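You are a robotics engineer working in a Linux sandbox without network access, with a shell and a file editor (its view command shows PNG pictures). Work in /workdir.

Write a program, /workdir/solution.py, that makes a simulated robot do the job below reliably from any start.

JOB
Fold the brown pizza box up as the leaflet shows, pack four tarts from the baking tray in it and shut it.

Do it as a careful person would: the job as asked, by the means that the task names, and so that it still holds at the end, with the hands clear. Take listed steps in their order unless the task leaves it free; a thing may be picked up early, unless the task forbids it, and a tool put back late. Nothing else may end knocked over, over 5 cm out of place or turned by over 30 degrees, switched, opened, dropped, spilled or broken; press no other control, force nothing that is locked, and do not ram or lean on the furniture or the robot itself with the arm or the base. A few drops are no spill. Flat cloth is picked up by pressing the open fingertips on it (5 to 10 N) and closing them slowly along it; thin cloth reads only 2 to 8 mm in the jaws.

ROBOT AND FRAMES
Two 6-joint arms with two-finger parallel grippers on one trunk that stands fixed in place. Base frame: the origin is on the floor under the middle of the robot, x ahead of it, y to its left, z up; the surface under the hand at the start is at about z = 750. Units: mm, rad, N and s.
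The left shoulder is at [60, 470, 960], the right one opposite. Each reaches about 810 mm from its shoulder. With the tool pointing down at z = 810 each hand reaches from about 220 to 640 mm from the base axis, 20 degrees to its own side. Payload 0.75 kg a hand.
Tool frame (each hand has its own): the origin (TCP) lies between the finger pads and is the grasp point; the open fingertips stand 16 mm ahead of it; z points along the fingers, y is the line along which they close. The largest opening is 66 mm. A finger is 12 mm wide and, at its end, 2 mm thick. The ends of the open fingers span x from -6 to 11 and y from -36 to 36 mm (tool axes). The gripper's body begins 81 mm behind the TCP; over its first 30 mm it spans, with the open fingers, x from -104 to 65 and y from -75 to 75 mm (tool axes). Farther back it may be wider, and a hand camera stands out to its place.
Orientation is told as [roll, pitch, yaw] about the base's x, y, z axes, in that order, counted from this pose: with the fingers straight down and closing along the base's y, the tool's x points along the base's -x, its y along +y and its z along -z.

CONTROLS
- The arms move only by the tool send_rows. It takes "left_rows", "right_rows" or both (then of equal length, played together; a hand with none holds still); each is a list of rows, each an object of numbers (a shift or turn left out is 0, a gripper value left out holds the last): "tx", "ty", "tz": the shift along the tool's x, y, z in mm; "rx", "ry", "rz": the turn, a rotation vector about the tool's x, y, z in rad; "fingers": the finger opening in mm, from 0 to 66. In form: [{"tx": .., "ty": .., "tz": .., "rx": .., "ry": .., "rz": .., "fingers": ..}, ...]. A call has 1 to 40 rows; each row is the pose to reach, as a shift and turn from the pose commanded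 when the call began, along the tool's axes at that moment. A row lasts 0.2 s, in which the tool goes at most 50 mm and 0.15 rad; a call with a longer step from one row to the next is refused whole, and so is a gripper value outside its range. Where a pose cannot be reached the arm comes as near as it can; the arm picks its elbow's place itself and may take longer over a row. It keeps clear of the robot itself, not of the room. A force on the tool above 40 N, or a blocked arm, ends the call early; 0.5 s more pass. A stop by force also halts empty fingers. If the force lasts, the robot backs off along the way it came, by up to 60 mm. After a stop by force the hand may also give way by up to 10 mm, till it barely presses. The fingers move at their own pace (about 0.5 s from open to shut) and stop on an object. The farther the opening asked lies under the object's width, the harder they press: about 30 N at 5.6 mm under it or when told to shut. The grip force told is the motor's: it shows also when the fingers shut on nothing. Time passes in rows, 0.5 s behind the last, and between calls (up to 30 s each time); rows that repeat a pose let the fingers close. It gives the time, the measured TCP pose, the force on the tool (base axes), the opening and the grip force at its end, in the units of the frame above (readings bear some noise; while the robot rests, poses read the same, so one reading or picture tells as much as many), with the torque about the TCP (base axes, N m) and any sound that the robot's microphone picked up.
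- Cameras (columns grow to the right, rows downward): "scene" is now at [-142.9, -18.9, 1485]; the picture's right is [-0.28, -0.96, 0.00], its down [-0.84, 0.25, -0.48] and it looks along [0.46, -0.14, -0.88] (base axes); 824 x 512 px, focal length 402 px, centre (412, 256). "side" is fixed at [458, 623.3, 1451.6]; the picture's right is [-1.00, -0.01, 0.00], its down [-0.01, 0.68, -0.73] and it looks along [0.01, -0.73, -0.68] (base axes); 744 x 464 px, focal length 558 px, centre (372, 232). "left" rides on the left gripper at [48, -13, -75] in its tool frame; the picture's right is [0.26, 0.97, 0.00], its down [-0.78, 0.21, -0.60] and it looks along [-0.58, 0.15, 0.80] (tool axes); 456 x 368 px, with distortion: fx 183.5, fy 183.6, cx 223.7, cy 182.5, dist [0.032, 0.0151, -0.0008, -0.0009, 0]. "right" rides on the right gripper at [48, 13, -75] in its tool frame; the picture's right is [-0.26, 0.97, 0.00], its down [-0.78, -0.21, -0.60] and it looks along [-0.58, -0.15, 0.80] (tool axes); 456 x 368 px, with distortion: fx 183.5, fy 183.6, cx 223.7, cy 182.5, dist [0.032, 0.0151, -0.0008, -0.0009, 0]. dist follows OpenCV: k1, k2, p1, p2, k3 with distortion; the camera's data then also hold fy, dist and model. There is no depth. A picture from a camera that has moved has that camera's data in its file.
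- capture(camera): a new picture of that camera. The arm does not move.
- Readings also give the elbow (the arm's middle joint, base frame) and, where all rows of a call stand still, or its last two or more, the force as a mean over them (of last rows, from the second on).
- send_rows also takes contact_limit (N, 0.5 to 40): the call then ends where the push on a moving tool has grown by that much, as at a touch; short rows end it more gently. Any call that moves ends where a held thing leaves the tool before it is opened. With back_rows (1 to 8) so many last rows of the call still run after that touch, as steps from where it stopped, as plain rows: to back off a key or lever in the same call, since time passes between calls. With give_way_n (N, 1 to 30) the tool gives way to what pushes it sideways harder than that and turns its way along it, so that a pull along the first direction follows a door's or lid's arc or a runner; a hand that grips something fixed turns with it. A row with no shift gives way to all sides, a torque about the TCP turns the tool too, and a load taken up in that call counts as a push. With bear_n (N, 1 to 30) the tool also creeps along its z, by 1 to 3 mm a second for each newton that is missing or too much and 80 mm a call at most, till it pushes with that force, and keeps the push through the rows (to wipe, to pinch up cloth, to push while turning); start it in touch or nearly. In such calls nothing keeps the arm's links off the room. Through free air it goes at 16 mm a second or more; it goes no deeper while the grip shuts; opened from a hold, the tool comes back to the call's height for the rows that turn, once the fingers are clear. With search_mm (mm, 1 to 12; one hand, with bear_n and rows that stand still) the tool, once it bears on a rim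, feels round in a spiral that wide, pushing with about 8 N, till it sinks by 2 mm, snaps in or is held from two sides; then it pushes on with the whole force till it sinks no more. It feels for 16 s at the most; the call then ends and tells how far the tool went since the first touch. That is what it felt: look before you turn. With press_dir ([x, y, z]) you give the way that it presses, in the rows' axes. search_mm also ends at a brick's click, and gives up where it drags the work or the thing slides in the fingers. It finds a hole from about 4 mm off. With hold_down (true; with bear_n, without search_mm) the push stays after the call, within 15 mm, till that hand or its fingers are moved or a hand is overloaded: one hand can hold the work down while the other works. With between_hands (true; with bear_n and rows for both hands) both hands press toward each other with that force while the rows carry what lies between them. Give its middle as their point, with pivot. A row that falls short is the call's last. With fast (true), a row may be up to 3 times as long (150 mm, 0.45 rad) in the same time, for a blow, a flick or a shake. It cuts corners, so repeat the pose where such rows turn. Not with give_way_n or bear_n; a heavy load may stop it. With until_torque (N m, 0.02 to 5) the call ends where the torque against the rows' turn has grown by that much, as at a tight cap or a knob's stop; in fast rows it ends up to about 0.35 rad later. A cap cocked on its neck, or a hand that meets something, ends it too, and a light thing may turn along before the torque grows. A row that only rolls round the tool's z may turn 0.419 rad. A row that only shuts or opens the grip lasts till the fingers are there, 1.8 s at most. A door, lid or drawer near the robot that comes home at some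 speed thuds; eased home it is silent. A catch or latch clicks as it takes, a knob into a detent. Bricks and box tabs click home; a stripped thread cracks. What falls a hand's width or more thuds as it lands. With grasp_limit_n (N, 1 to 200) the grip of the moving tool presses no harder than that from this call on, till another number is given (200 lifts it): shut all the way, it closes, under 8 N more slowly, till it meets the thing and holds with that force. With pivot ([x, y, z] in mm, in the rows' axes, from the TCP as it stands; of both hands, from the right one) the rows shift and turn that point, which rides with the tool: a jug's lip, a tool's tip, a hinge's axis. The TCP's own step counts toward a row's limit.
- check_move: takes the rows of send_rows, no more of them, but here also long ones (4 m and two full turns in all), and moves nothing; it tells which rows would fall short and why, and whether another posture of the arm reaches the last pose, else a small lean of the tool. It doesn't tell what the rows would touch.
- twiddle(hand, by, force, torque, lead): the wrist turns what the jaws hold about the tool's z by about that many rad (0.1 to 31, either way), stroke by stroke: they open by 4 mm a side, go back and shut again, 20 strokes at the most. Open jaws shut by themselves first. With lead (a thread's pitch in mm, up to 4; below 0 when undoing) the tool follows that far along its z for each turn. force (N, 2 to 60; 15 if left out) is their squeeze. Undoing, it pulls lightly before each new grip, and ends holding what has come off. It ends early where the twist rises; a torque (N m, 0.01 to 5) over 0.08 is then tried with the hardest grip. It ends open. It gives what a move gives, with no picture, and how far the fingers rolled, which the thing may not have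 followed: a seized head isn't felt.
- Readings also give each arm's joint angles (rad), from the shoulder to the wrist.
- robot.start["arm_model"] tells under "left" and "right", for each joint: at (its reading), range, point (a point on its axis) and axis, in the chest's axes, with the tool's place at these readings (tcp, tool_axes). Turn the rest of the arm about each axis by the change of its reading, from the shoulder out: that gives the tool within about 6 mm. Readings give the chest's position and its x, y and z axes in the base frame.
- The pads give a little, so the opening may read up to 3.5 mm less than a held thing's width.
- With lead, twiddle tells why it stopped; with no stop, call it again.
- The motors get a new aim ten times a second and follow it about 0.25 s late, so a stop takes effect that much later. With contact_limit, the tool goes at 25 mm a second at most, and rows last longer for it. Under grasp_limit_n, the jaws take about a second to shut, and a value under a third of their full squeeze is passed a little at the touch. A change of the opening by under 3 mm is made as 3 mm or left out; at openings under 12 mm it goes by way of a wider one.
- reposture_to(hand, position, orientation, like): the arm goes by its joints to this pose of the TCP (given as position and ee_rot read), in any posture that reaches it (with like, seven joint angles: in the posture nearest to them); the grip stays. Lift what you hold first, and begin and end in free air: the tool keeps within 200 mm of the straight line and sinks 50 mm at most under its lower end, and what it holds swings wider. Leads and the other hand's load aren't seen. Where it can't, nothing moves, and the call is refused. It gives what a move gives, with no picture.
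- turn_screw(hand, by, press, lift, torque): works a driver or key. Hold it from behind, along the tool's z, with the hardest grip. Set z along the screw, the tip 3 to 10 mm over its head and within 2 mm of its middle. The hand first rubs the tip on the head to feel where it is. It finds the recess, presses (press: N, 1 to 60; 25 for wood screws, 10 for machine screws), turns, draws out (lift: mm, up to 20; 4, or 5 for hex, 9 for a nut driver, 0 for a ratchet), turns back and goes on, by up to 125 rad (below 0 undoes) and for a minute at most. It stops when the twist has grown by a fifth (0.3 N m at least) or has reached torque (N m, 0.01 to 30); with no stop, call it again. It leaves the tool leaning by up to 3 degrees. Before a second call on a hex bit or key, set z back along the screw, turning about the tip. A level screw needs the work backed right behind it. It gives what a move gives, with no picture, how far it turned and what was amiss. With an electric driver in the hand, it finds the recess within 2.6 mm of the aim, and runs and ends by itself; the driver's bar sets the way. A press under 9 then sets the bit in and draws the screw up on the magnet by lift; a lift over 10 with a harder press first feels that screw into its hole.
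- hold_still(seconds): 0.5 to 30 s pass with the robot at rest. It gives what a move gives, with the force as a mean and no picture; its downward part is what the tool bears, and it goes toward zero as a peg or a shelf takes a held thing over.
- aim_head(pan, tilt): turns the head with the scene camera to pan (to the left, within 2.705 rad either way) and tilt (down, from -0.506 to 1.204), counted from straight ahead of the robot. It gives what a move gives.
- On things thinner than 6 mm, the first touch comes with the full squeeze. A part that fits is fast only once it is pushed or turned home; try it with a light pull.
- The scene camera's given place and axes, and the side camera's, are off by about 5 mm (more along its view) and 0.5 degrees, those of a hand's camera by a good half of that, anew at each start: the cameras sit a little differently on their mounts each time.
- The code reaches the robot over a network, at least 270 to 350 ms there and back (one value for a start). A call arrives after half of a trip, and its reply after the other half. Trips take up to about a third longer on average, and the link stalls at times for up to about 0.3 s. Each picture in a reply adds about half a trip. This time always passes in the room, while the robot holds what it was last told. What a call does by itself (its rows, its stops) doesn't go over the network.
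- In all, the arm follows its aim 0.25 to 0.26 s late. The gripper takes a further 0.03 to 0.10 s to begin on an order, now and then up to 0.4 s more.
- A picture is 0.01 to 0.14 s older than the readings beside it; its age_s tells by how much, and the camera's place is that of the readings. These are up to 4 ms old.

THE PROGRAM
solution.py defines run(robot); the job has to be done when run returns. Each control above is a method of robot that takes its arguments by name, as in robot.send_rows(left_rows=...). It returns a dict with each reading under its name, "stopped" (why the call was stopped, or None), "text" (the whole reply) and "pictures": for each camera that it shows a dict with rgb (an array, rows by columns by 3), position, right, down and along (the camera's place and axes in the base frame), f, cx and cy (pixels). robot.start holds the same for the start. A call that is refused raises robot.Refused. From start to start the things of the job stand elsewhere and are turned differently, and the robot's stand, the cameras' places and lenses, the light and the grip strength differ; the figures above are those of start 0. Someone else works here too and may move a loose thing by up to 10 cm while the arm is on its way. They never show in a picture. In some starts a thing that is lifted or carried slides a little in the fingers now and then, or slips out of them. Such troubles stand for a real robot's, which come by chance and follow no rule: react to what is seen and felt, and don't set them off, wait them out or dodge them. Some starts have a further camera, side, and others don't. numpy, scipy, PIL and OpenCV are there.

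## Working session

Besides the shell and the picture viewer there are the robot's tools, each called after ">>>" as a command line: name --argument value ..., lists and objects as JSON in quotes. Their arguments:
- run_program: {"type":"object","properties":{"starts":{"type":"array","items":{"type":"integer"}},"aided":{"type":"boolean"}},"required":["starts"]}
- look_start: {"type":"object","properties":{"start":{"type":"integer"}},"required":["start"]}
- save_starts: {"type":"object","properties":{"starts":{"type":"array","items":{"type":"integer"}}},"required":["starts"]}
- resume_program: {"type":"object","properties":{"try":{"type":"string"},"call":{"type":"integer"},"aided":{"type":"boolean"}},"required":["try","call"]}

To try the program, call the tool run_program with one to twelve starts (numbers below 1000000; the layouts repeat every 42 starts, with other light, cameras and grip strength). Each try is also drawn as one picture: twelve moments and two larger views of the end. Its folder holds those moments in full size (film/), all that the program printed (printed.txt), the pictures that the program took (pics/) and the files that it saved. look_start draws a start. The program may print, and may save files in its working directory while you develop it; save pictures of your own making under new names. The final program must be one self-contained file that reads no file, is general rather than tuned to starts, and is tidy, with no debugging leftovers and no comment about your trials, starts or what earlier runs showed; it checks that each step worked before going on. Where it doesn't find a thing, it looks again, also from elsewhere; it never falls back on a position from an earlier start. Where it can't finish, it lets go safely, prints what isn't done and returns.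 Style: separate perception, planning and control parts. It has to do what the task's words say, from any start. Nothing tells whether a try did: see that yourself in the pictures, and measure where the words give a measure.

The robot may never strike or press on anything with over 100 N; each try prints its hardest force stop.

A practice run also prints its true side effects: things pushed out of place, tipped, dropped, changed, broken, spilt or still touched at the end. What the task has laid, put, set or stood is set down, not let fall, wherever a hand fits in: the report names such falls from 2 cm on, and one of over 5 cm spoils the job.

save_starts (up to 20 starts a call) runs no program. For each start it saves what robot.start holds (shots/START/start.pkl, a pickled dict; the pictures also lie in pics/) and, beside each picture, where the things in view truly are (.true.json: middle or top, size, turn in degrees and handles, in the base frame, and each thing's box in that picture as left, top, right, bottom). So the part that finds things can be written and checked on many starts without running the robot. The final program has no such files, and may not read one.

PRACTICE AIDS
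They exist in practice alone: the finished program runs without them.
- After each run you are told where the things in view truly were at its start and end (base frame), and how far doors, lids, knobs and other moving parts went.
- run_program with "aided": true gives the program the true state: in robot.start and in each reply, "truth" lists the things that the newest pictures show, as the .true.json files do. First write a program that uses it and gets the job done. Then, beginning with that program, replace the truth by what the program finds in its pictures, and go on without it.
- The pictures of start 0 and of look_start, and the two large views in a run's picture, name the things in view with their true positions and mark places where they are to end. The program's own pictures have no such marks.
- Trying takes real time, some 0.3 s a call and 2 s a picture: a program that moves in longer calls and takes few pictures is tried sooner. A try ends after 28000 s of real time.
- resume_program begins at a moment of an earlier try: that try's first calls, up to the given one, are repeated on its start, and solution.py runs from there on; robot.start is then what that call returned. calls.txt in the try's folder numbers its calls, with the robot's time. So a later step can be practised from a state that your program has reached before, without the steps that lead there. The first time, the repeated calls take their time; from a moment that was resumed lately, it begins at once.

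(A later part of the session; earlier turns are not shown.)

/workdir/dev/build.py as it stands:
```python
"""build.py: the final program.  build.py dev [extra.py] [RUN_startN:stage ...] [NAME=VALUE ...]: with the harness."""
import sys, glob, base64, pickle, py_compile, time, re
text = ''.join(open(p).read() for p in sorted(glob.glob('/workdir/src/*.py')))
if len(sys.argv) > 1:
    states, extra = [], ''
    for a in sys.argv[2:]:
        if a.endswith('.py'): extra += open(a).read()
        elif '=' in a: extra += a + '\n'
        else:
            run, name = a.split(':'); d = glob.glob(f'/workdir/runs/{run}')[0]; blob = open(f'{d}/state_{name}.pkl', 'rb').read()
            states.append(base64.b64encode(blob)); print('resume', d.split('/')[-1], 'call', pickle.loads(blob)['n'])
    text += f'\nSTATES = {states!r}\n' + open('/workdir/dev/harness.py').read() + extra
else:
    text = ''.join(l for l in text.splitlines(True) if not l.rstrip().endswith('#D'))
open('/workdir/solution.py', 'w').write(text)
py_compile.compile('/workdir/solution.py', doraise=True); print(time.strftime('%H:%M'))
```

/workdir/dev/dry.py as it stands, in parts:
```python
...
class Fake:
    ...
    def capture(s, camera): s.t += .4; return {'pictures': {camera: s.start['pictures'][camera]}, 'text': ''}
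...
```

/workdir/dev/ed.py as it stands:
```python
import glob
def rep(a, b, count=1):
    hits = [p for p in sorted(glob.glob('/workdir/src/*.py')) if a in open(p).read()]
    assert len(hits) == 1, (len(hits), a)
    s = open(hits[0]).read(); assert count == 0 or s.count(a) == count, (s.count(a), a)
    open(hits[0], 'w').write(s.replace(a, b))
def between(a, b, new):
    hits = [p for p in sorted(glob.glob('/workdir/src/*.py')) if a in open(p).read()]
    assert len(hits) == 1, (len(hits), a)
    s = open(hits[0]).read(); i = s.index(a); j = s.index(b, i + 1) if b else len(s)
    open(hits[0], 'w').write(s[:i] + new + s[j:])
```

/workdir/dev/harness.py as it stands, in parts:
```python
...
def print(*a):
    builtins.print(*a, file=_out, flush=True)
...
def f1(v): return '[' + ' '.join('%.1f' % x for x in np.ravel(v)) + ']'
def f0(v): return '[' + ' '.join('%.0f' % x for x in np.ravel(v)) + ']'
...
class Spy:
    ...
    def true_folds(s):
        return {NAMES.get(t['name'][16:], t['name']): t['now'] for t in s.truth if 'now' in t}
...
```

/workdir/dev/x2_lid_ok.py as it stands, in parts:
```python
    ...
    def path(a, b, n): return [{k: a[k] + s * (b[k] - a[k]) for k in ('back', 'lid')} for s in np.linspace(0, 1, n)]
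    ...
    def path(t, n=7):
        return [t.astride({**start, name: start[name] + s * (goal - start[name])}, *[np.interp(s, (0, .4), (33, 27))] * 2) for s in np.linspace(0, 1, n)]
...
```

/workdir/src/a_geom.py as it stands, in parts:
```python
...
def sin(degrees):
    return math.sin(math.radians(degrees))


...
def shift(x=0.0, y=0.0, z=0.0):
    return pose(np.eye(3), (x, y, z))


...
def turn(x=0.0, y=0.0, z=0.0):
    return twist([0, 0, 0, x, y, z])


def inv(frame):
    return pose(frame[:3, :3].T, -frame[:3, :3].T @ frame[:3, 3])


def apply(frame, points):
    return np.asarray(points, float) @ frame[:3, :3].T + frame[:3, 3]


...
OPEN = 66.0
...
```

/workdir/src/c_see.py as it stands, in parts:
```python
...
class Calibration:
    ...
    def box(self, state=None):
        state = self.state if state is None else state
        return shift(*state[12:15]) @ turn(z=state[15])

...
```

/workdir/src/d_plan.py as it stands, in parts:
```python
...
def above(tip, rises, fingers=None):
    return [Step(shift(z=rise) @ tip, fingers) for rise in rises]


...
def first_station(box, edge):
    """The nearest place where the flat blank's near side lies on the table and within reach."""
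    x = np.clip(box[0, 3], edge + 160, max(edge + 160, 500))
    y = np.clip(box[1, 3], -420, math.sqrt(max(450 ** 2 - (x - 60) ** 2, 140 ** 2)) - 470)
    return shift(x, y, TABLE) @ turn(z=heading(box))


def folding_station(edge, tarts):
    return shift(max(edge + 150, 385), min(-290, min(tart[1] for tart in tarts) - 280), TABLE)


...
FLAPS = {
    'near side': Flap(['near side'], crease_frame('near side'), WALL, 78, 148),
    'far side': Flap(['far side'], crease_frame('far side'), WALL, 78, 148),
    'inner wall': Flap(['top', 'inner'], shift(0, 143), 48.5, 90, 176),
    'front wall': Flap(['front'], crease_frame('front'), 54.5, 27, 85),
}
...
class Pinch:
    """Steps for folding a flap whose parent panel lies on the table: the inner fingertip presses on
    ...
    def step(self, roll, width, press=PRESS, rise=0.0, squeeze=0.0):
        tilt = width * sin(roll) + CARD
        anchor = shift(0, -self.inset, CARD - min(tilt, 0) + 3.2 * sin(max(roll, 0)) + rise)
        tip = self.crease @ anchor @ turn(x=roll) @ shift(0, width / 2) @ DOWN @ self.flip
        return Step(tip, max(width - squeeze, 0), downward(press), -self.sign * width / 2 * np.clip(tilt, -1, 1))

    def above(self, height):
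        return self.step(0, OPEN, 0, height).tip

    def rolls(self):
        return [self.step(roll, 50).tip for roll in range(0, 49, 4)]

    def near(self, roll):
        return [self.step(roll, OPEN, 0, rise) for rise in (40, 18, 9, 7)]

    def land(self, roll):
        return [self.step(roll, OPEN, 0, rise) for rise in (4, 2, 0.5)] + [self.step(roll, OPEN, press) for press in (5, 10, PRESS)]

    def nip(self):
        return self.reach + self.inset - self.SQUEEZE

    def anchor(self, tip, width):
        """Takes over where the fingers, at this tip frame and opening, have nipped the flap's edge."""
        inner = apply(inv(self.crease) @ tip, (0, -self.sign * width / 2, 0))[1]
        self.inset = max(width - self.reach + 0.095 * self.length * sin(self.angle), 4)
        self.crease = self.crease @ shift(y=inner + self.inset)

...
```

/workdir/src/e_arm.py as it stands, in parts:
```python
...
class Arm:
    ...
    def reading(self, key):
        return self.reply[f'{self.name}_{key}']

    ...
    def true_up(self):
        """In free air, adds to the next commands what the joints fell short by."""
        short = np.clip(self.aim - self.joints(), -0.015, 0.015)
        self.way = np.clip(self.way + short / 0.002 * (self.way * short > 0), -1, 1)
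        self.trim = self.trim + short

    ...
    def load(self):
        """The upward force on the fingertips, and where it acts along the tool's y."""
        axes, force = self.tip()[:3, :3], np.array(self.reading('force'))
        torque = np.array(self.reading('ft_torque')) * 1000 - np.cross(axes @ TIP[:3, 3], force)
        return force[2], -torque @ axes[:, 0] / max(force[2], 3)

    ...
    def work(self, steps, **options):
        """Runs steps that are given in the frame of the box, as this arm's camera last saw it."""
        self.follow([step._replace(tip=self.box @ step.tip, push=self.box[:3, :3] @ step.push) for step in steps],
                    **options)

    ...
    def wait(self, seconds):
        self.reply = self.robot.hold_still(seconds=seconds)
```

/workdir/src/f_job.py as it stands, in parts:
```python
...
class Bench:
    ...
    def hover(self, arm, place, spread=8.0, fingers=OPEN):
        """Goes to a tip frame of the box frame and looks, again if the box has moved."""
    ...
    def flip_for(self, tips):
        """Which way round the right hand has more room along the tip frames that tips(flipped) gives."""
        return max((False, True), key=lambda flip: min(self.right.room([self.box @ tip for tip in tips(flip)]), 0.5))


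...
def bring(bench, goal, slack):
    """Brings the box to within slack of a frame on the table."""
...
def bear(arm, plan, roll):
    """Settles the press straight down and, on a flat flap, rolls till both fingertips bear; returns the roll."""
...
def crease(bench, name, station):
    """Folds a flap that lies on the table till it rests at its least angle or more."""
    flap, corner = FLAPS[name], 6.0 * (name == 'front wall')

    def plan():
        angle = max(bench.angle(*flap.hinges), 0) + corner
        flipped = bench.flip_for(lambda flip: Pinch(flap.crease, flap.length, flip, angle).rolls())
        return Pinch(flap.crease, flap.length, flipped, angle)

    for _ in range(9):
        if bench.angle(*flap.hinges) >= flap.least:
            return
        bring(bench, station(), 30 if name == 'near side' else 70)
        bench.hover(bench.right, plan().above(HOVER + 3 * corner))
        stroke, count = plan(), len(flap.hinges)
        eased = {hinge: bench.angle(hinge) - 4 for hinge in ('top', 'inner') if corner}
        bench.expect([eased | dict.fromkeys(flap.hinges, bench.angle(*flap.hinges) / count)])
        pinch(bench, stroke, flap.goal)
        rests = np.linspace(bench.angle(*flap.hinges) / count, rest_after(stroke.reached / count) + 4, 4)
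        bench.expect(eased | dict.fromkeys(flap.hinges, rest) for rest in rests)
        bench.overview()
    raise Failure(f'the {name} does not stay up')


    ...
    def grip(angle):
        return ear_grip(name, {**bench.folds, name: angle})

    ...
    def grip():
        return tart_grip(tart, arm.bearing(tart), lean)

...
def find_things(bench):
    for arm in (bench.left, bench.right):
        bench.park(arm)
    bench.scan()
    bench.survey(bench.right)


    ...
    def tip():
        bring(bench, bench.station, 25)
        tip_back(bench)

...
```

```bash
cd /workdir && sed -n '/stage 1/,$p' runs/058_start0/out.txt | cut -c1-170 | grep -v "^[0-9]* lookR.*] $" | grep -v " nip "
```

```text
== stage 1 folding the sides call 14 t30
27 swept 55 in [-7 4] /10 out [25 36] w45 g0 F [3 -1 17]
28 peek [435 -232 -22] 
39 swept 54 in [-6 3] /8 out [27 36] w46 g0 F [0 1 19]
40 peek [432 -232 -22] 
   STOP 51 stopped in row 12 (right hand): the held thing left the tool; the comm [1.4, 0.0, 1.2]
53 swept 59 in [-7 4] /11 out [26 37] w47 g0 F [-2 5 7]
54 peek [437 -236 -22] ns=21
58 lookR 144/22 s1 [452 -246 -23] z0 T[442 -238 -23] ns=24(21)
64 swept 85 in [-3 5] /14 out [25 34] w40 g11 F [-3 5 24]
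65 peek [444 -240 -23] ns=70
69 lookR 151/19 s1 [456 -252 -23] z0 T[448 -242 -23] ns=40(35)
74 swept 148 in [-20 4] /23 out [-8 13] w15 g2 F [0 2 18]
75 peek [447 -242 -23] ns=132
80 lookR 147/36 s1 [467 -259 -24] z1 T[459 -249 -24] ns=79(78)
93 swept 56 in [-10 3] /12 out [24 37] w48 g0 F [-0 -2 18]
94 peek [419 -282 0] 
106 swept 58 in [-8 3] /10 out [23 35] w45 g0 F [1 1 18]
107 peek [416 -283 1] 
119 swept 61 in [-11 3] /11 out [22 36] w46 g0 F [-1 3 17]
120 peek [408 -286 2] 
124 lookR 154/20 s1 [416 -296 2] z1 T[407 -286 2] fs=9(12)
130 swept 64 in [-7 3] /10 out [23 34] w42 g0 F [-1 2 17]
131 peek [402 -288 2] fs=25
135 lookR 160/12 s1 [409 -300 2] z1 T[400 -290 3] fs=22(25)
   STOP 142 stopped in row 12 (right hand): the held thing left the tool; the comm [-0.8, -0.4, 3.0]
144 swept 82 in [-10 4] /13 out [17 32] w39 g4 F [-1 5 7]
145 peek [391 -292 3] fs=74
149 lookR 148/19 s1 [396 -306 2] z1 T[388 -296 3] fs=45(39)
154 swept 148 in [-24 4] /24 out [-13 13] w15 g0 F [2 1 13]
155 peek [375 -298 2] fs=116
160 lookR 153/14 s3 [375 -310 3] z1 T[366 -300 3] fs=68(65)
165 swept 148 in [-42 4] /40 out [-22 19] w26 g4 F [1 1 9]
166 peek [363 -301 3] fs=136
171 lookR 158/16 s2 [360 -314 4] z1 T[351 -304 5] fs=82(80)
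== stage 2 folding the ears call 171 t392
180 twisted tip [75 -61 35] err [-1 1 0] F [-4 -1 0] w2 g18
181 peek [423 -279 -3] fbe=146
185 lookR 164/29 s1 [433 -288 -3] z1 T[424 -279 -3] fbe=63(85)
188 twisted tip [75 -62 34] err [-2 -0 -0] F [-4 -0 0] w2 g18
189 peek [438 -270 -12] fbe=141
193 lookR 165/30 s5 [449 -279 -12] z1 T[441 -270 -11] fbe=62(84)
196 twisted tip [76 -63 35] err [-0 -1 -0] F [-4 -1 1] w2 g19
197 peek [443 -271 -13] fbe=148
201 lookR 172/23 s0 [455 -280 -13] z1 T[447 -270 -13] fbe=73(88)
204 twisted tip [-78 -62 36] err [0 -0 0] F [0 1 2] w2 g19
205 peek [442 -268 -10] fbe=88 nbe=147
209 lookR 184/17 s0 [451 -276 -12] z1 T[443 -267 -11] nbe=63(86) fbe=72(88)
212 twisted tip [-79 -63 35] err [-1 -1 -1] F [2 1 0] w2 g18
213 peek [437 -265 -9] fbe=88 nbe=148
217 lookR 181/16 s1 [446 -273 -9] z1 T[438 -263 -9] nbe=95(88) fbe=73(88)
220 twisted tip [-78 62 36] err [1 0 0] F [2 3 -2] w2 g18
221 peek [432 -270 -11] fbe=88 nfe=147
225 lookR 170/14 s1 [440 -279 -12] z1 T[432 -269 -11] nfe=92(86) nbe=95(88) fbe=72(88)
228 twisted tip [76 60 35] err [-0 -2 -0] F [-5 -3 0] w2 g19
229 peek [447 -297 1] fbe=88 ffe=136 nbe=88
233 searched [452 -303 2] T[445 -295 2]
233 lookR 162/15 s0 [453 -305 2] z0 T[445 -295 2] nbe=96(88) ffe=74(76) fbe=80(88)
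235 lookR 159/13 s0 [453 -305 2] z1 T[445 -295 2] nbe=96(88) fbe=80(88)
== stage 3 creasing the front wall call 235 t601
237 lookR 72/3 s0 [453 -302 1] z1 T[445 -295 2] nbe=96(88) fbe=80(88)
244 swept 56 in [-9 3] /12 out [26 39] w49 g0 F [1 1 19]
245 peek [446 -298 3] fbe=88 nbe=88
249 lookR 155/12 s1 [454 -312 3] z0 T[446 -302 3] nbe=97(88) fbe=80(88)
251 lookR 73/2 s0 [453 -309 3] z1 T[446 -302 3] nbe=97(88) fbe=80(88)
257 swept 57 in [-5 4] /11 out [30 39] w49 g6 F [3 5 17]
258 peek [446 -304 4] fbe=88 inner=16 nbe=88 top=34
262 lookR 157/13 s0 [454 -318 3] z0 T[445 -308 4] top=7(?) inner=6(?) nbe=97(88) fbe=80(88)
264 lookR 69/4 s0 [454 -315 3] z1 T[445 -308 4] nbe=97(88) fbe=80(88)
268 swept 70 in [-5 4] /13 out [28 38] w47 g9 F [1 3 20]
269 peek [446 -310 4] fbe=88 inner=28 nbe=87 top=34
273 lookR 157/13 s0 [453 -323 4] z0 T[445 -313 4] top=11(?) inner=11(?) nbe=98(87) fbe=80(88)
275 lookR 68/1 s0 [454 -320 4] z1 T[445 -313 4] nbe=98(87) fbe=80(88)
279 swept 77 in [-3 4] /11 out [26 35] w43 g4 F [3 2 19]
280 peek [445 -315 5] fbe=88 inner=40 nbe=87 top=32
284 lookR 161/11 s0 [452 -327 4] z0 T[444 -317 5] top=14(?) inner=14(?) nbe=98(87) fbe=80(88)
286 lookR 67/4 s0 [453 -325 4] z1 T[444 -317 5] nbe=98(87) fbe=80(88)
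   STOP 291 stopped in row 12 (right hand): the held thing left the tool; the comm [0.2, 0.0, 4.7]
293 swept 85 in [-8 4] /13 out [18 30] w37 g0 F [2 3 7]
294 peek [445 -321 5] fbe=88 inner=59 nbe=87 top=32
298 lookR 159/10 s1 [452 -338 5] z0 T[444 -328 5] top=23(?) inner=20(?) nbe=99(87) fbe=80(88)
300 lookR 70/0 s0 [454 -337 5] z0 T[444 -328 5] inner=21(30) nbe=99(87) fbe=80(88)
303 swept 176 in [-14 7] /23 out [-5 12] w11 g7 F [-2 2 19]
304 peek [444 -330 5] fbe=88 inner=118 nbe=87
309 lookR 155/12 s1 [451 -350 5] z-0 T[443 -340 5] top=45(?) inner=47(?) nbe=99(87) fbe=80(88)
311 lookR 92/2 s0 [451 -348 5] z1 T[443 -340 5] top=40(22) inner=51(69) nbe=99(87) fbe=80(88)
317 swept 55 in [-1 4] /4 out [35 40] w51 g10 F [2 3 21]
318 peek [444 -341 5] fbe=87 front=44 inner=70 nbe=87
322 lookR 158/18 s0 [451 -353 5] z0 T[443 -343 5] front=12(?) nbe=100(87) fbe=80(87)
324 lookR 125/0 s0 [450 -351 5] z1 T[443 -343 5] front=18(20) top=37(22) inner=56(69) nbe=100(87) fbe=80(87)
329 swept 76 in [-2 4] /8 out [30 37] w45 g9 F [3 4 20]
330 peek [443 -347 6] fbe=87 ffe=84 front=68 inner=69 nbe=87 top=27
334 lookR 160/17 s0 [450 -359 5] z0 T[442 -349 6] front=25(?) nbe=100(87)
336 lookR 73/11 s0 [450 -360 6] z1 T[442 -349 6] front=26(33) top=38(22) inner=58(69) nbe=100(87)
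340 lookR 157/23 s0 [429 -290 0] z1 T[420 -280 1] nbe=100(87)
342 lookR 117/8 s0 [430 -289 0] z0 T[420 -280 1] front=29(33) top=37(22) inner=57(69) nbe=100(87)
346 swept 86 in [-10 4] /12 out [19 28] w38 g1 F [0 1 18]
347 peek [420 -280 1] ffe=106 front=93 nbe=87 nfe=106 top=24
352 lookR 163/13 s0 [427 -291 0] z0 T[419 -281 1] front=48(?) top=33(?) inner=52(58) nbe=100(87)
== stage 4 rolling the front wall over call 352 t866
356 lookR 65/6 s0 [429 -291 0] z1 T[419 -281 1] top=33(22) nbe=100(87)
360 lookR 152/24 s0 [378 -209 -0] z0 T[369 -199 0] nbe=100(87)
362 lookL 223/12 s1 [378 -201 1] z0 T[369 -199 0] top=29(22) nbe=100(87)
364 lookL 178/6 s4 [369 -202 -1] z1 T[369 -199 0] nbe=100(87)
366 lookL 190/10 s1 [371 -203 -0] z1 T[369 -199 0] nbe=100(87)
368 lookL 196/6 s2 [371 -202 -0] z1 T[369 -199 0] nbe=100(87)
370 lookR 97/9 s1 [378 -207 -0] z0 T[369 -199 0] nbe=100(87)
374 lookL 144/8 s1 [372 -202 -0] z-0 T[369 -199 0] nbe=100(87)
376 raised tip [-57 67 53] err [1 0 -1] F [-3 9 0] w66 g0
377 peek [369 -199 0] ffe=100 front=89 inner=65 nbe=87 nfe=92 top=19
379 hooked tip [-55 80 47] err [3 3 2] F [-3 9 1] w22 g12
   STOP 380 stopped in row 4 (left hand): the held thing left the tool; the comman [-0.8, -0.3, -2.5]
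384 peek [374 -230 2] ffe=83 front=62 inner=75 nbe=87 nfe=86 top=23
389 pinched tip [60 86 29] err [4 -2 1] F [2 -1 11] w25 g6
390 peek [388 -231 9] ffe=80 fs=71 front=66 inner=50 nbe=87 nfe=85 top=21
390 TROUBLE the inner wall does not lie against the front wall lock_wall:1514 < roll_front:1791
391 peek [388 -231 9] fs=71 front=66 nbe=87
398 scan 0.84 [390 -234 3] T[380 -228 5]
400 lookR 142/35 s2 [389 -238 4] z2 T[380 -228 5] nbe=100(87) fs=78(69)
404 lookR 62/13 s1 [392 -236 5] z1 T[380 -228 5] nbe=100(87) fs=77(69)
408 lookR 145/31 s0 [376 -210 0] z1 T[368 -199 0] ns=82(78) nbe=100(87) fs=77(69)
410 lookL 206/44 s1 [371 -201 0] z1 T[368 -199 0] nbe=100(87)
412 lookL 204/15 s3 [370 -202 0] z2 T[368 -199 0] nbe=100(87)
414 lookL 190/30 s2 [371 -201 1] z1 T[368 -199 0] nbe=100(87)
416 lookL 204/23 s2 [372 -201 1] z1 T[368 -199 0] nbe=100(87)
418 lookR 101/9 s2 [377 -208 0] z1 T[368 -199 0] nbe=100(87)
422 lookL 154/21 s1 [372 -202 0] z-0 T[368 -199 0] nbe=101(87)
424 raised tip [-56 66 53] err [2 -0 -1] F [-2 9 1] w66 g0
425 peek [368 -199 0] ffe=110 front=89 inner=62 nbe=87 nfe=91 top=18
427 hooked tip [-56 77 50] err [1 2 0] F [-1 4 -1] w24 g9
429 peek [370 -219 1] ffe=86 front=77 inner=74 nbe=87 nfe=87 top=23
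434 pinched tip [60 86 30] err [4 -2 2] F [4 1 12] w23 g8
435 peek [381 -230 7] ffe=79 front=65 inner=48 nbe=87 nfe=85 top=21
435 TROUBLE the inner wall does not lie against the front wall lock_wall:1514 < roll_front:1791
436 peek [381 -230 7] front=65 nbe=87
GAVE UP
real 641 s
```

```bash
cd /workdir && python3 - <<'EOF'
import sys; sys.path.insert(0,'dev')
from ed import *
rep("x = np.clip(box[0, 3], edge + 160, max(edge + 160, 500))","x = np.clip(box[0, 3], max(edge + 160, 420), max(edge + 160, 500))")
rep("shift(max(edge + 150, 385), min(-290","shift(max(edge + 150, 420), min(-290")
rep("30 if name == 'near side' else 70)","25 if name == 'near side' else 50)")
EOF
cat > dev/x4.py <<'EOF'
def exp(bench):
    find_things(bench)
    arm = bench.right
    bring(bench, first_station(bench.box, bench.edge), 25)
    flap = FLAPS['near side']
    flipped = bench.flip_for(lambda flip: Pinch(flap.crease, flap.length, flip, 0).rolls())
    variants = [(lim, dr, yaw) for yaw in (0, 12) for lim in (4, 8, 13) for dr in (-1.2, 0)] + [(20, -1.2, 0), (6, -1.2, -12)]
    for lim, dr, yaw in variants:
        plan = Pinch(flap.crease, flap.length, flipped, 0)
        plan.crease = plan.crease @ shift(y=48) @ turn(z=yaw) @ shift(y=-48)
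        bench.hover(arm, plan.above(70))
        if bench.robot.true_folds().get('near side', 0) > 2: print('CREASED'); return
        roll = -3.0
        arm.work(plan.near(roll)); arm.true_up(); arm.work(plan.land(roll), grasp_limit_n=lim)
        roll = bear(arm, plan, roll) + dr
        if dr: arm.work([plan.step(roll, OPEN)] * 2)
        lev = -plan.sign * arm.load()[1] / 33
        arm.grip([OPEN - 4, plan.nip()])
        w, g = arm.reading('width'), arm.reading('grasp_force')
        C = arm.box @ plan.crease; out = apply(inv(C) @ arm.tip(), (0, plan.sign * w / 2, 0))[1]; lev2 = -plan.sign * arm.load()[1] / 33
        plan.anchor(inv(arm.box) @ arm.tip(), w)
        arm.work([plan.step(r, w, squeeze=7) for r in (roll - dr + 2, roll - dr + 5)], bear_n=14)
        bench.robot.capture(camera='right')
        print('lim %d dr %.1f yaw %d: roll %.1f lever %.1f %.1f nip w%.0f g%.0f out %.1f -> w%.0f g%.0f F%s ANGLE %.1f' % (lim, dr, yaw, roll, lev, lev2, w, g, out, arm.reading('width'), arm.reading('grasp_force'), f0(C[:3, :3].T @ arm.reading('force')), bench.robot.true_folds().get('near side', -9)))
        arm.work([plan.step(roll + 3, OPEN, 3), plan.step(roll + 3, OPEN, 0, 5), plan.step(0, OPEN, 0, 30), plan.step(0, OPEN, 0, 70)])
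EOF
python3 dev/build.py dev dev/x4.py
```

```text
00:38
```

>>> run_program --starts '[1,6]' --aided true

```text
start 1: the program ran to its end; ended at 247 s after 157 calls; force stops 1, the hardest at 40 N; side effects: none; picture: runs/059_start1/film.png
truly, at the start (base frame, mm): brown pizza box middle [333.0, -138.0, 751.0], turned 173.0 degrees; tart middle [493.0, 263.0, 764.0], turned 144.0 degrees; brown pizza box inside top [333.0, -140.0, 753.0], turned 173.0 degrees; tart middle [401.0, 188.0, 764.0], turned -6.0 degrees; tart middle [409.0, 271.0, 764.0], turned 94.0 degrees; tart middle [484.0, 179.0, 764.0], turned 44.0 degrees; brown pizza box front wall middle [348.0, -23.0, 751.0], turned to -0.0 degrees (shut 90.0, open 0.0); brown pizza box wall top middle [351.0, 4.0, 751.0], turned to -0.0 degrees (shut 90.0, open 0.0); brown pizza box inner wall middle [354.0, 31.0, 751.0], turned to 0.0 degrees (shut 90.0, open 0.0); brown pizza box left front ear middle [457.0, -35.0, 751.0], turned to -0.0 degrees (shut 90.0, open 0.0); brown pizza box right front ear middle [238.0, -8.0, 751.0], turned to -0.0 degrees (shut 90.0, open 0.0); brown pizza box left side middle [443.0, -152.0, 751.0], turned to 0.0 degrees (shut 90.0, open 0.0); brown pizza box right side middle [223.0, -124.0, 751.0], turned to 0.0 degrees (shut 90.0, open 0.0); baking tray middle [447.0, 225.0, 754.0], turned -6.0 degrees; brown pizza box back wall middle [318.0, -253.0, 751.0], turned to -0.0 degrees (shut 90.0, open 0.0); brown pizza box left back ear middle [428.0, -266.0, 751.0], turned to 0.0 degrees (shut 90.0, open 0.0)
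truly, at the end (base frame, mm): brown pizza box middle [436.0, -201.0, 751.0], turned 169.0 degrees; tart middle [493.0, 263.0, 764.0], turned 144.0 degrees; brown pizza box inside top [436.0, -202.0, 753.0], turned 169.0 degrees; tart middle [401.0, 188.0, 764.0], turned -6.0 degrees; tart middle [409.0, 271.0, 764.0], turned 94.0 degrees; tart middle [484.0, 179.0, 764.0], turned 44.0 degrees; brown pizza box right side middle [327.0, -179.0, 752.0], turned to 0.6 degrees (shut 90.0, open 0.0); brown pizza box right back ear middle [305.0, -292.0, 752.0], turned to 0.3 degrees (shut 90.0, open 0.0); brown pizza box right front ear middle [350.0, -64.0, 752.0], turned to 0.4 degrees (shut 90.0, open 0.0); brown pizza box back wall middle [413.0, -314.0, 751.0], turned to -0.0 degrees (shut 90.0, open 0.0); brown pizza box front wall middle [459.0, -87.0, 752.0], turned to 0.2 degrees (shut 90.0, open 0.0); brown pizza box wall top middle [464.0, -60.0, 752.0], turned to 0.0 degrees (shut 90.0, open 0.0); brown pizza box inner wall middle [469.0, -34.0, 752.0], turned to 0.0 degrees (shut 90.0, open 0.0); brown pizza box left side middle [544.0, -222.0, 752.0], turned to 0.2 degrees (shut 90.0, open 0.0); brown pizza box right lid wing middle [292.0, -406.0, 752.0], turned to 0.1 degrees (shut 90.0, open 0.0); brown pizza box left back ear middle [522.0, -335.0, 752.0], turned to 0.3 degrees (shut 90.0, open 0.0)
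truly, parts that move: brown pizza box front wall turns from 90 (shut) to 0 (open) degrees: -0 at the start, -0 to 0.3 on the way, 0.2 at the end; brown pizza box wall top turns from 90 (shut) to 0 (open) degrees: -0 at the start, -0 to -0 on the way, 0 at the end; brown pizza box inner wall turns from 90 (shut) to 0 (open) degrees: 0 at the start, 0 to 0 on the way, 0 at the end; brown pizza box left front ear turns from 90 (shut) to 0 (open) degrees: -0 at the start, -0 to 0.1 on the way, 0.1 at the end; brown pizza box right front ear turns from 90 (shut) to 0 (open) degrees: -0 at the start, -0 to 0.4 on the way, 0.4 at the end; brown pizza box left side turns from 90 (shut) to 0 (open) degrees: 0 at the start, 0 to 0.2 on the way, 0.2 at the end; brown pizza box right side turns from 90 (shut) to 0 (open) degrees: 0 at the start, 0 to 6.5 on the way, 0.6 at the end; brown pizza box back wall turns from 90 (shut) to 0 (open) degrees: -0 at the start, -0 to 0.1 on the way, -0 at the end

start 6: the program ran to its end; ended at 154 s after 95 calls; force stops 1, the hardest at 40 N; side effects: none; picture: runs/059_start6/film.png
truly, at the start (base frame, mm): brown pizza box middle [366.0, -313.0, 751.0], turned 168.0 degrees; tart middle [309.0, 50.0, 764.0], turned -118.0 degrees; brown pizza box inside top [366.0, -314.0, 753.0], turned 168.0 degrees; tart middle [396.0, -31.0, 764.0], turned 92.0 degrees; tart middle [393.0, 53.0, 764.0], turned 142.0 degrees; tart middle [312.0, -34.0, 764.0], turned -168.0 degrees; baking tray middle [352.0, 10.0, 754.0], turned 92.0 degrees; brown pizza box right side middle [258.0, -290.0, 751.0], turned to 0.0 degrees (shut 90.0, open 0.0); brown pizza box front wall middle [389.0, -199.0, 751.0], turned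 to -0.0 degrees (shut 90.0, open 0.0); brown pizza box right front ear middle [281.0, -175.0, 751.0], turned to -0.0 degrees (shut 90.0, open 0.0); brown pizza box wall top middle [395.0, -172.0, 751.0], turned to -0.0 degrees (shut 90.0, open 0.0); brown pizza box inner wall middle [400.0, -146.0, 751.0], turned to 0.0 degrees (shut 90.0, open 0.0); brown pizza box back wall middle [343.0, -426.0, 751.0], turned to -0.0 degrees (shut 90.0, open 0.0); brown pizza box right back ear middle [235.0, -403.0, 751.0], turned to 0.0 degrees (shut 90.0, open 0.0); brown pizza box left side middle [474.0, -335.0, 751.0], turned to 0.0 degrees (shut 90.0, open 0.0); brown pizza box left front ear middle [498.0, -220.0, 751.0], turned to -0.0 degrees (shut 90.0, open 0.0)
truly, at the end (base frame, mm): brown pizza box middle [425.0, -317.0, 751.0], turned 165.0 degrees; tart middle [309.0, 50.0, 764.0], turned -118.0 degrees; brown pizza box inside top [425.0, -319.0, 753.0], turned 165.0 degrees; tart middle [396.0, -31.0, 764.0], turned 92.0 degrees; tart middle [393.0, 53.0, 764.0], turned 142.0 degrees; tart middle [312.0, -34.0, 764.0], turned -168.0 degrees; brown pizza box right side middle [318.0, -289.0, 752.0], turned to 0.5 degrees (shut 90.0, open 0.0); brown pizza box right front ear middle [348.0, -176.0, 752.0], turned to 0.0 degrees (shut 90.0, open 0.0); brown pizza box right back ear middle [289.0, -401.0, 752.0], turned to 0.3 degrees (shut 90.0, open 0.0); brown pizza box front wall middle [455.0, -205.0, 752.0], turned to 0.0 degrees (shut 90.0, open 0.0); brown pizza box back wall middle [396.0, -429.0, 752.0], turned to 0.0 degrees (shut 90.0, open 0.0); brown pizza box wall top middle [462.0, -179.0, 752.0], turned to -0.0 degrees (shut 90.0, open 0.0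); brown pizza box inner wall middle [469.0, -153.0, 752.0], turned to -0.0 degrees (shut 90.0, open 0.0); brown pizza box left side middle [532.0, -346.0, 752.0], turned to 0.1 degrees (shut 90.0, open 0.0); brown pizza box right lid wing middle [269.0, -514.0, 752.0], turned to 0.1 degrees (shut 90.0, open 0.0); red towel middle [366.0, 340.0, 771.0], its own corners [[396.0, 391.0, 751.0], [410.0, 277.0, 751.0], [364.0, 302.0, 787.0], [339.0, 446.0, 751.0]], 27% lying open
truly, parts that move: brown pizza box right side turns from 90 (shut) to 0 (open) degrees: 0 at the start, 0 to 6.8 on the way, 0.5 at the end; brown pizza box front wall turns from 90 (shut) to 0 (open) degrees: -0 at the start, -0 to 0.1 on the way, 0 at the end; brown pizza box right front ear turns from 90 (shut) to 0 (open) degrees: -0 at the start, -0 to -0 on the way, 0 at the end; brown pizza box wall top turns from 90 (shut) to 0 (open) degrees: -0 at the start, -0 to -0 on the way, -0 at the end; brown pizza box inner wall turns from 90 (shut) to 0 (open) degrees: 0 at the start, 0 to 0 on the way, -0 at the end; brown pizza box back wall turns from 90 (shut) to 0 (open) degrees: -0 at the start, -0 to 0.1 on the way, 0 at the end; brown pizza box right back ear turns from 90 (shut) to 0 (open) degrees: 0 at the start, 0 to 0.3 on the way, 0.3 at the end; brown pizza box left side turns from 90 (shut) to 0 (open) degrees: 0 at the start, 0 to 0.1 on the way, 0.1 at the end
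```

```bash
cd /workdir && for s in 1 6; do echo "--- $s"; grep -v look runs/059_start$s/out.txt | cut -c1-200; done
```

```text
--- 1
6 scan 0.73 [336 -152 -7] T[333 -138 -7]
lim 4 dr -1.2 yaw 0: roll -3.6 lever -1.2 -0.9 nip w55 g2 out 54.4 -> w48 g0 F[0 0 17] ANGLE 0.0
lim 4 dr 0.0 yaw 0: roll -2.4 lever 0.7 0.1 nip w65 g5 out 54.1 -> w58 g1 F[1 -1 11] ANGLE 0.1
lim 8 dr -1.2 yaw 0: roll -3.6 lever -1.3 -1.0 nip w53 g2 out 54.1 -> w46 g0 F[2 -0 14] ANGLE 0.0
lim 8 dr 0.0 yaw 0: roll -2.4 lever 0.1 0.9 nip w58 g8 out 48.0 -> w58 g7 F[-1 -0 14] ANGLE 6.3
lim 13 dr -1.2 yaw 0: roll -3.6 lever -1.2 -0.8 nip w54 g2 out 55.0 -> w47 g0 F[1 1 14] ANGLE 0.0
lim 13 dr 0.0 yaw 0: roll -1.8 lever 1.2 1.0 nip w59 g13 out 47.4 -> w59 g12 F[-0 3 16] ANGLE 6.1
lim 4 dr -1.2 yaw 12: roll -3.0 lever -1.2 -0.3 nip w55 g4 out 54.1 -> w50 g1 F[1 -1 12] ANGLE 0.6
lim 4 dr 0.0 yaw 12: roll -2.4 lever 1.0 1.2 nip w58 g5 out 48.7 -> w58 g5 F[0 -1 14] ANGLE 5.6
lim 8 dr -1.2 yaw 12: roll -3.6 lever -1.3 -0.8 nip w54 g2 out 55.2 -> w48 g1 F[3 -2 12] ANGLE 0.0
lim 8 dr 0.0 yaw 12: roll -2.4 lever 1.2 0.7 nip w58 g8 out 48.9 -> w58 g6 F[-2 2 13] ANGLE 6.0
lim 13 dr -1.2 yaw 12: roll -3.6 lever -1.2 -1.0 nip w53 g2 out 54.6 -> w47 g1 F[1 -1 14] ANGLE 0.0
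lim 13 dr 0.0 yaw 12: roll -2.4 lever 1.2 1.0 nip w59 g13 out 49.5 -> w58 g12 F[-1 -0 14] ANGLE 6.5
   STOP 156 stopped in row 2 (right hand): the force on the tool passed its limit  [-0.7, 0.3, 3.7]
FAILURE the right arm was stopped in row 2 (right hand): the force on the tool passed its limit at 40 N (the readings are from after the stop); the commanded pose is now the measured one send:1150 < f
real 166 s
--- 6
6 scan 0.77 [370 -306 -10] T[366 -313 -12]
lim 4 dr -1.2 yaw 0: roll -3.6 lever -1.4 -0.9 nip w54 g3 out 54.1 -> w48 g1 F[0 -1 11] ANGLE 0.1
lim 4 dr 0.0 yaw 0: roll -2.4 lever 1.3 0.7 nip w58 g3 out 48.5 -> w54 g1 F[1 -2 12] ANGLE 0.9
lim 8 dr -1.2 yaw 0: roll -3.6 lever -1.3 -0.8 nip w52 g2 out 51.8 -> w49 g9 F[1 1 13] ANGLE 6.2
lim 8 dr 0.0 yaw 0: roll -2.4 lever 0.9 1.1 nip w60 g7 out 48.1 -> w59 g6 F[0 2 15] ANGLE 6.8
lim 13 dr -1.2 yaw 0: roll -3.6 lever -1.3 -0.7 nip w53 g2 out 53.7 -> w46 g0 F[-2 1 14] ANGLE 0.1
lim 13 dr 0.0 yaw 0: roll -2.4 lever -0.1 1.2 nip w58 g11 out 48.6 -> w58 g11 F[-1 4 14] ANGLE 6.3
lim 4 dr -1.2 yaw 12: roll -3.6 lever -1.3 -0.4 nip w54 g4 out 54.1 -> w48 g2 F[1 -2 13] ANGLE 0.5
   STOP 94 stopped in row 2 (right hand): the force on the tool passed its limit  [-2.2, 0.0, 0.2]
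FAILURE the right arm was stopped in row 2 (right hand): the force on the tool passed its limit at 40 N (the readings are from after the stop); the commanded pose is now the measured one send:1150 < f
real 108 s
```

```bash
cd /workdir && cat > dev/x4.py <<'EOF'
def exp(bench):
    find_things(bench)
    arm = bench.right
    bring(bench, first_station(bench.box, bench.edge), 25)
    flap = FLAPS['near side']
    flipped = bench.flip_for(lambda flip: Pinch(flap.crease, flap.length, flip, 0).rolls())
    variants = [(lim, yaw, pitch) for yaw, pitch in ((0, 0), (15, 0), (0, 10)) for lim in (8, 13, 20)] + [(6, 0, 0), (30, 0, 0), (13, -15, 0), (13, 0, -10)]
    for lim, yaw, pitch in variants:
        plan = Pinch(flap.crease, flap.length, flipped, 0)
        plan.crease = plan.crease @ shift(y=48) @ turn(z=yaw) @ shift(y=-48, z=5 * abs(sin(pitch))) @ turn(y=pitch)
        bench.hover(arm, plan.above(70))
        rest = bench.robot.true_folds().get('near side', 0)
        roll = -3.0
        arm.work(plan.near(roll)); arm.true_up(); arm.work(plan.land(roll), grasp_limit_n=lim)
        roll = bear(arm, plan, roll)
        arm.grip([OPEN - 4, plan.nip() - 3])
        w, g = arm.reading('width'), arm.reading('grasp_force')
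        C = arm.box @ plan.crease; out = apply(inv(C) @ arm.tip(), (0, plan.sign * w / 2, 0))[1]
        plan.anchor(inv(arm.box) @ arm.tip(), w)
        arm.work([plan.step(r, w, squeeze=10) for r in (roll + 2, roll + 5, roll + 8)])
        angles = []
        for k in range(4):
            bench.robot.capture(camera='right'); angles.append(bench.robot.true_folds().get('near side', -9))
            if k == 0: lev, F = -plan.sign * arm.load()[1], C[:3, :3].T @ arm.reading('force')
            arm.wait(0.5)
        print('lim %d yaw %d pitch %d rest %.1f: roll %.1f nip w%.0f g%.0f out %.1f -> w%.0f g%.0f F%s lever %.0f ANGLE %s' % (lim, yaw, pitch, rest, roll, w, g, out, arm.reading('width'), arm.reading('grasp_force'), f0(F), lev, f1(angles)))
        arm.work([plan.step(roll + 3, OPEN, 3), plan.step(roll + 3, OPEN, 0, 5), plan.step(0, OPEN, 0, 30), plan.step(0, OPEN, 0, 70)])
EOF
python3 dev/build.py dev dev/x4.py
```

```text
00:43
```

>>> run_program --starts '[1,6]' --aided true

```text
start 1: the program ran to its end; ended at 366 s after 241 calls; force stops 0; side effects: none; picture: runs/060_start1/film.png
truly, at the start (base frame, mm): brown pizza box middle [333.0, -138.0, 751.0], turned 173.0 degrees; tart middle [493.0, 263.0, 764.0], turned 144.0 degrees; brown pizza box inside top [333.0, -140.0, 753.0], turned 173.0 degrees; tart middle [401.0, 188.0, 764.0], turned -6.0 degrees; tart middle [409.0, 271.0, 764.0], turned 94.0 degrees; tart middle [484.0, 179.0, 764.0], turned 44.0 degrees; brown pizza box front wall middle [348.0, -23.0, 751.0], turned to -0.0 degrees (shut 90.0, open 0.0); brown pizza box wall top middle [351.0, 4.0, 751.0], turned to -0.0 degrees (shut 90.0, open 0.0); brown pizza box inner wall middle [354.0, 31.0,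 751.0], turned to 0.0 degrees (shut 90.0, open 0.0); brown pizza box left front ear middle [457.0, -35.0, 751.0], turned to -0.0 degrees (shut 90.0, open 0.0); brown pizza box right front ear middle [238.0, -8.0, 751.0], turned to -0.0 degrees (shut 90.0, open 0.0); brown pizza box left side middle [443.0, -152.0, 751.0], turned to 0.0 degrees (shut 90.0, open 0.0); brown pizza box right side middle [223.0, -124.0, 751.0], turned to 0.0 degrees (shut 90.0, open 0.0); baking tray middle [447.0, 225.0, 754.0], turned -6.0 degrees; brown pizza box back wall middle [318.0, -253.0, 751.0], turned to -0.0 degrees (shut 90.0, open 0.0); brown pizza box left back ear middle [428.0, -266.0, 751.0], turned to 0.0 degrees (shut 90.0, open 0.0)
truly, at the end (base frame, mm): brown pizza box middle [441.0, -206.0, 751.0], turned 167.0 degrees; tart middle [493.0, 263.0, 764.0], turned 144.0 degrees; brown pizza box inside top [440.0, -207.0, 753.0], turned 167.0 degrees; tart middle [401.0, 188.0, 764.0], turned -6.0 degrees; tart middle [409.0, 271.0, 764.0], turned 94.0 degrees; tart middle [484.0, 179.0, 764.0], turned 44.0 degrees; brown pizza box right side middle [333.0, -181.0, 752.0], turned to 0.4 degrees (shut 90.0, open 0.0); brown pizza box right back ear middle [308.0, -294.0, 752.0], turned to 0.7 degrees (shut 90.0, open 0.0); brown pizza box right front ear middle [359.0, -67.0, 752.0], turned to 0.4 degrees (shut 90.0, open 0.0); brown pizza box back wall middle [415.0, -318.0, 752.0], turned to 0.0 degrees (shut 90.0, open 0.0); brown pizza box front wall middle [466.0, -93.0, 752.0], turned to 0.3 degrees (shut 90.0, open 0.0); brown pizza box wall top middle [472.0, -66.0, 752.0], turned to -0.0 degrees (shut 90.0, open 0.0); brown pizza box right lid wing middle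 [292.0, -407.0, 752.0], turned to 0.1 degrees (shut 90.0, open 0.0); brown pizza box inner wall middle [478.0, -40.0, 752.0], turned to -0.0 degrees (shut 90.0, open 0.0); brown pizza box left side middle [549.0, -230.0, 752.0], turned to 0.2 degrees (shut 90.0, open 0.0); brown pizza box lid middle [391.0, -426.0, 752.0], turned to -0.0 degrees (shut 90.0, open 0.0)
truly, parts that move: brown pizza box front wall turns from 90 (shut) to 0 (open) degrees: -0 at the start, -0 to 0.6 on the way, 0.3 at the end; brown pizza box wall top turns from 90 (shut) to 0 (open) degrees: -0 at the start, -0 to -0 on the way, -0 at the end; brown pizza box inner wall turns from 90 (shut) to 0 (open) degrees: 0 at the start, 0 to 0 on the way, -0 at the end; brown pizza box left front ear turns from 90 (shut) to 0 (open) degrees: -0 at the start, -0 to 0.1 on the way, 0.1 at the end; brown pizza box right front ear turns from 90 (shut) to 0 (open) degrees: -0 at the start, -0 to 0.5 on the way, 0.4 at the end; brown pizza box left side turns from 90 (shut) to 0 (open) degrees: 0 at the start, 0 to 0.2 on the way, 0.2 at the end; brown pizza box right side turns from 90 (shut) to 0 (open) degrees: 0 at the start, 0 to 10.4 on the way, 0.4 at the end; brown pizza box back wall turns from 90 (shut) to 0 (open) degrees: -0 at the start, -0 to 0.2 on the way, 0 at the end

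start 6: the program ran to its end; ended at 173 s after 109 calls; force stops 1, the hardest at 40 N; side effects: tart box is still touched; tart box right side is still touched; picture: runs/060_start6/film.png
truly, at the start (base frame, mm): brown pizza box middle [366.0, -313.0, 751.0], turned 168.0 degrees; tart middle [309.0, 50.0, 764.0], turned -118.0 degrees; brown pizza box inside top [366.0, -314.0, 753.0], turned 168.0 degrees; tart middle [396.0, -31.0, 764.0], turned 92.0 degrees; tart middle [393.0, 53.0, 764.0], turned 142.0 degrees; tart middle [312.0, -34.0, 764.0], turned -168.0 degrees; baking tray middle [352.0, 10.0, 754.0], turned 92.0 degrees; brown pizza box right side middle [258.0, -290.0, 751.0], turned to 0.0 degrees (shut 90.0, open 0.0); brown pizza box front wall middle [389.0, -199.0, 751.0], turned to -0.0 degrees (shut 90.0, open 0.0); brown pizza box right front ear middle [281.0, -175.0, 751.0], turned to -0.0 degrees (shut 90.0, open 0.0); brown pizza box wall top middle [395.0, -172.0, 751.0], turned to -0.0 degrees (shut 90.0, open 0.0); brown pizza box inner wall middle [400.0, -146.0, 751.0], turned to 0.0 degrees (shut 90.0, open 0.0); brown pizza box back wall middle [343.0, -426.0, 751.0], turned to -0.0 degrees (shut 90.0, open 0.0); brown pizza box right back ear middle [235.0, -403.0, 751.0], turned to 0.0 degrees (shut 90.0, open 0.0); brown pizza box left side middle [474.0, -335.0, 751.0], turned to 0.0 degrees (shut 90.0, open 0.0); brown pizza box left front ear middle [498.0, -220.0, 751.0], turned to -0.0 degrees (shut 90.0, open 0.0)
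truly, at the end (base frame, mm): brown pizza box middle [425.0, -317.0, 751.0], turned 166.0 degrees; tart middle [309.0, 50.0, 764.0], turned -118.0 degrees; brown pizza box inside top [425.0, -319.0, 753.0], turned 166.0 degrees; tart middle [396.0, -31.0, 764.0], turned 92.0 degrees; tart middle [393.0, 53.0, 764.0], turned 142.0 degrees; tart middle [312.0, -34.0, 764.0], turned -168.0 degrees; brown pizza box right side middle [318.0, -290.0, 752.0], turned to 1.3 degrees (shut 90.0, open 0.0); brown pizza box right front ear middle [347.0, -176.0, 752.0], turned to 0.3 degrees (shut 90.0, open 0.0); brown pizza box right back ear middle [289.0, -401.0, 752.0], turned to 0.4 degrees (shut 90.0, open 0.0); brown pizza box front wall middle [454.0, -205.0, 752.0], turned to 0.2 degrees (shut 90.0, open 0.0); brown pizza box back wall middle [396.0, -429.0, 751.0], turned to -0.0 degrees (shut 90.0, open 0.0); brown pizza box wall top middle [461.0, -178.0, 752.0], turned to -0.0 degrees (shut 90.0, open 0.0); brown pizza box inner wall middle [467.0, -152.0, 752.0], turned to -0.0 degrees (shut 90.0, open 0.0); brown pizza box left side middle [532.0, -345.0, 752.0], turned to 0.1 degrees (shut 90.0, open 0.0); brown pizza box right lid wing middle [270.0, -514.0, 752.0], turned to 0.1 degrees (shut 90.0, open 0.0); brown pizza box left front ear middle [561.0, -231.0, 752.0], turned to 0.2 degrees (shut 90.0, open 0.0)
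truly, parts that move: brown pizza box right side turns from 90 (shut) to 0 (open) degrees: 0 at the start, 0 to 10.2 on the way, 1.3 at the end; brown pizza box front wall turns from 90 (shut) to 0 (open) degrees: -0 at the start, -0 to 0.4 on the way, 0.2 at the end; brown pizza box right front ear turns from 90 (shut) to 0 (open) degrees: -0 at the start, -0 to 0.3 on the way, 0.3 at the end; brown pizza box wall top turns from 90 (shut) to 0 (open) degrees: -0 at the start, -0 to -0 on the way, -0 at the end; brown pizza box inner wall turns from 90 (shut) to 0 (open) degrees: 0 at the start, 0 to 0 on the way, -0 at the end; brown pizza box back wall turns from 90 (shut) to 0 (open) degrees: -0 at the start, -0 to 0.1 on the way, -0 at the end; brown pizza box right back ear turns from 90 (shut) to 0 (open) degrees: 0 at the start, 0 to 0.4 on the way, 0.4 at the end; brown pizza box left side turns from 90 (shut) to 0 (open) degrees: 0 at the start, 0 to 0.2 on the way, 0.1 at the end
```

```bash
cd /workdir && for s in 1 6; do echo "--- $s"; grep -v look runs/060_start$s/out.txt | cut -c1-200; done
```

```text
--- 1
6 scan 0.73 [336 -152 -7] T[333 -138 -7]
lim 8 yaw 0 pitch 0 rest 0.1: roll -2.4 nip w58 g8 out 47.6 -> w58 g8 F[2 0 13] lever 51 ANGLE [9.7 9.7 9.7 9.7]
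lim 13 yaw 0 pitch 0 rest 0.1: roll -1.8 nip w58 g12 out 47.7 -> w58 g12 F[2 1 13] lever 52 ANGLE [10.1 10.2 10.2 10.2]
lim 20 yaw 0 pitch 0 rest 0.0: roll -2.4 nip w57 g13 out 48.6 -> w52 g12 F[-1 2 14] lever 45 ANGLE [9.5 9.5 9.6 9.6]
lim 8 yaw 15 pitch 0 rest 0.1: roll -2.4 nip w59 g7 out 49.0 -> w49 g0 F[-1 2 16] lever 45 ANGLE [0.0 0.1 0.1 0.1]
lim 13 yaw 15 pitch 0 rest 0.1: roll -2.4 nip w58 g12 out 48.7 -> w58 g12 F[-1 2 17] lever 42 ANGLE [9.6 9.6 9.6 9.6]
lim 20 yaw 15 pitch 0 rest 0.1: roll -2.4 nip w56 g11 out 48.4 -> w50 g10 F[-0 0 15] lever 42 ANGLE [9.0 9.0 9.0 9.0]
lim 8 yaw 0 pitch 10 rest 0.2: roll -2.4 nip w59 g8 out 49.2 -> w59 g7 F[-2 -0 15] lever 52 ANGLE [9.9 9.9 9.9 9.9]
lim 13 yaw 0 pitch 10 rest 0.0: roll -2.4 nip w59 g11 out 47.9 -> w56 g12 F[-1 2 14] lever 47 ANGLE [10.1 10.1 10.1 10.2]
lim 20 yaw 0 pitch 10 rest 0.1: roll -1.8 nip w55 g10 out 47.0 -> w49 g8 F[-1 2 14] lever 43 ANGLE [10.4 10.4 10.4 10.4]
lim 6 yaw 0 pitch 0 rest 0.1: roll -2.4 nip w59 g4 out 47.9 -> w50 g0 F[1 -3 13] lever 32 ANGLE [0.6 0.6 0.6 0.6]
lim 30 yaw 0 pitch 0 rest 0.6: roll -1.8 nip w55 g10 out 48.1 -> w48 g6 F[-0 2 13] lever 49 ANGLE [9.5 9.5 9.5 9.5]
lim 13 yaw -15 pitch 0 rest 0.1: roll -1.8 nip w59 g12 out 48.6 -> w49 g0 F[2 -1 11] lever 27 ANGLE [0.2 0.2 0.2 0.2]
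lim 13 yaw 0 pitch -10 rest 0.2: roll -1.8 nip w57 g12 out 47.7 -> w46 g0 F[2 4 17] lever 33 ANGLE [0.4 0.4 0.4 0.4]
real 268 s
--- 6
6 scan 0.78 [374 -306 -12] T[366 -313 -12]
lim 8 yaw 0 pitch 0 rest 0.2: roll -2.4 nip w58 g8 out 48.8 -> w58 g7 F[-0 1 13] lever 54 ANGLE [9.8 10.0 10.1 10.1]
lim 13 yaw 0 pitch 0 rest 0.1: roll -2.4 nip w58 g11 out 48.6 -> w56 g10 F[0 0 16] lever 49 ANGLE [10.1 10.1 10.1 10.2]
lim 20 yaw 0 pitch 0 rest 0.1: roll -1.8 nip w55 g16 out 48.0 -> w44 g0 F[-1 2 14] lever 32 ANGLE [0.5 0.5 0.5 0.5]
lim 8 yaw 15 pitch 0 rest 0.5: roll -2.4 nip w60 g6 out 49.9 -> w51 g0 F[-0 -2 11] lever 38 ANGLE [0.5 0.5 0.5 0.5]
lim 13 yaw 15 pitch 0 rest 0.5: roll -2.4 nip w60 g10 out 50.0 -> w50 g0 F[1 -2 10] lever 41 ANGLE [0.4 0.4 0.4 0.4]
   STOP 108 stopped in row 2 (right hand): the force on the tool passed its limit  [0.6, -0.5, -1.5]
FAILURE the right arm was stopped in row 2 (right hand): the force on the tool passed its limit at 40 N (the readings are from after the stop); the commanded pose is now the measured one send:1150 < g
real 130 s
```

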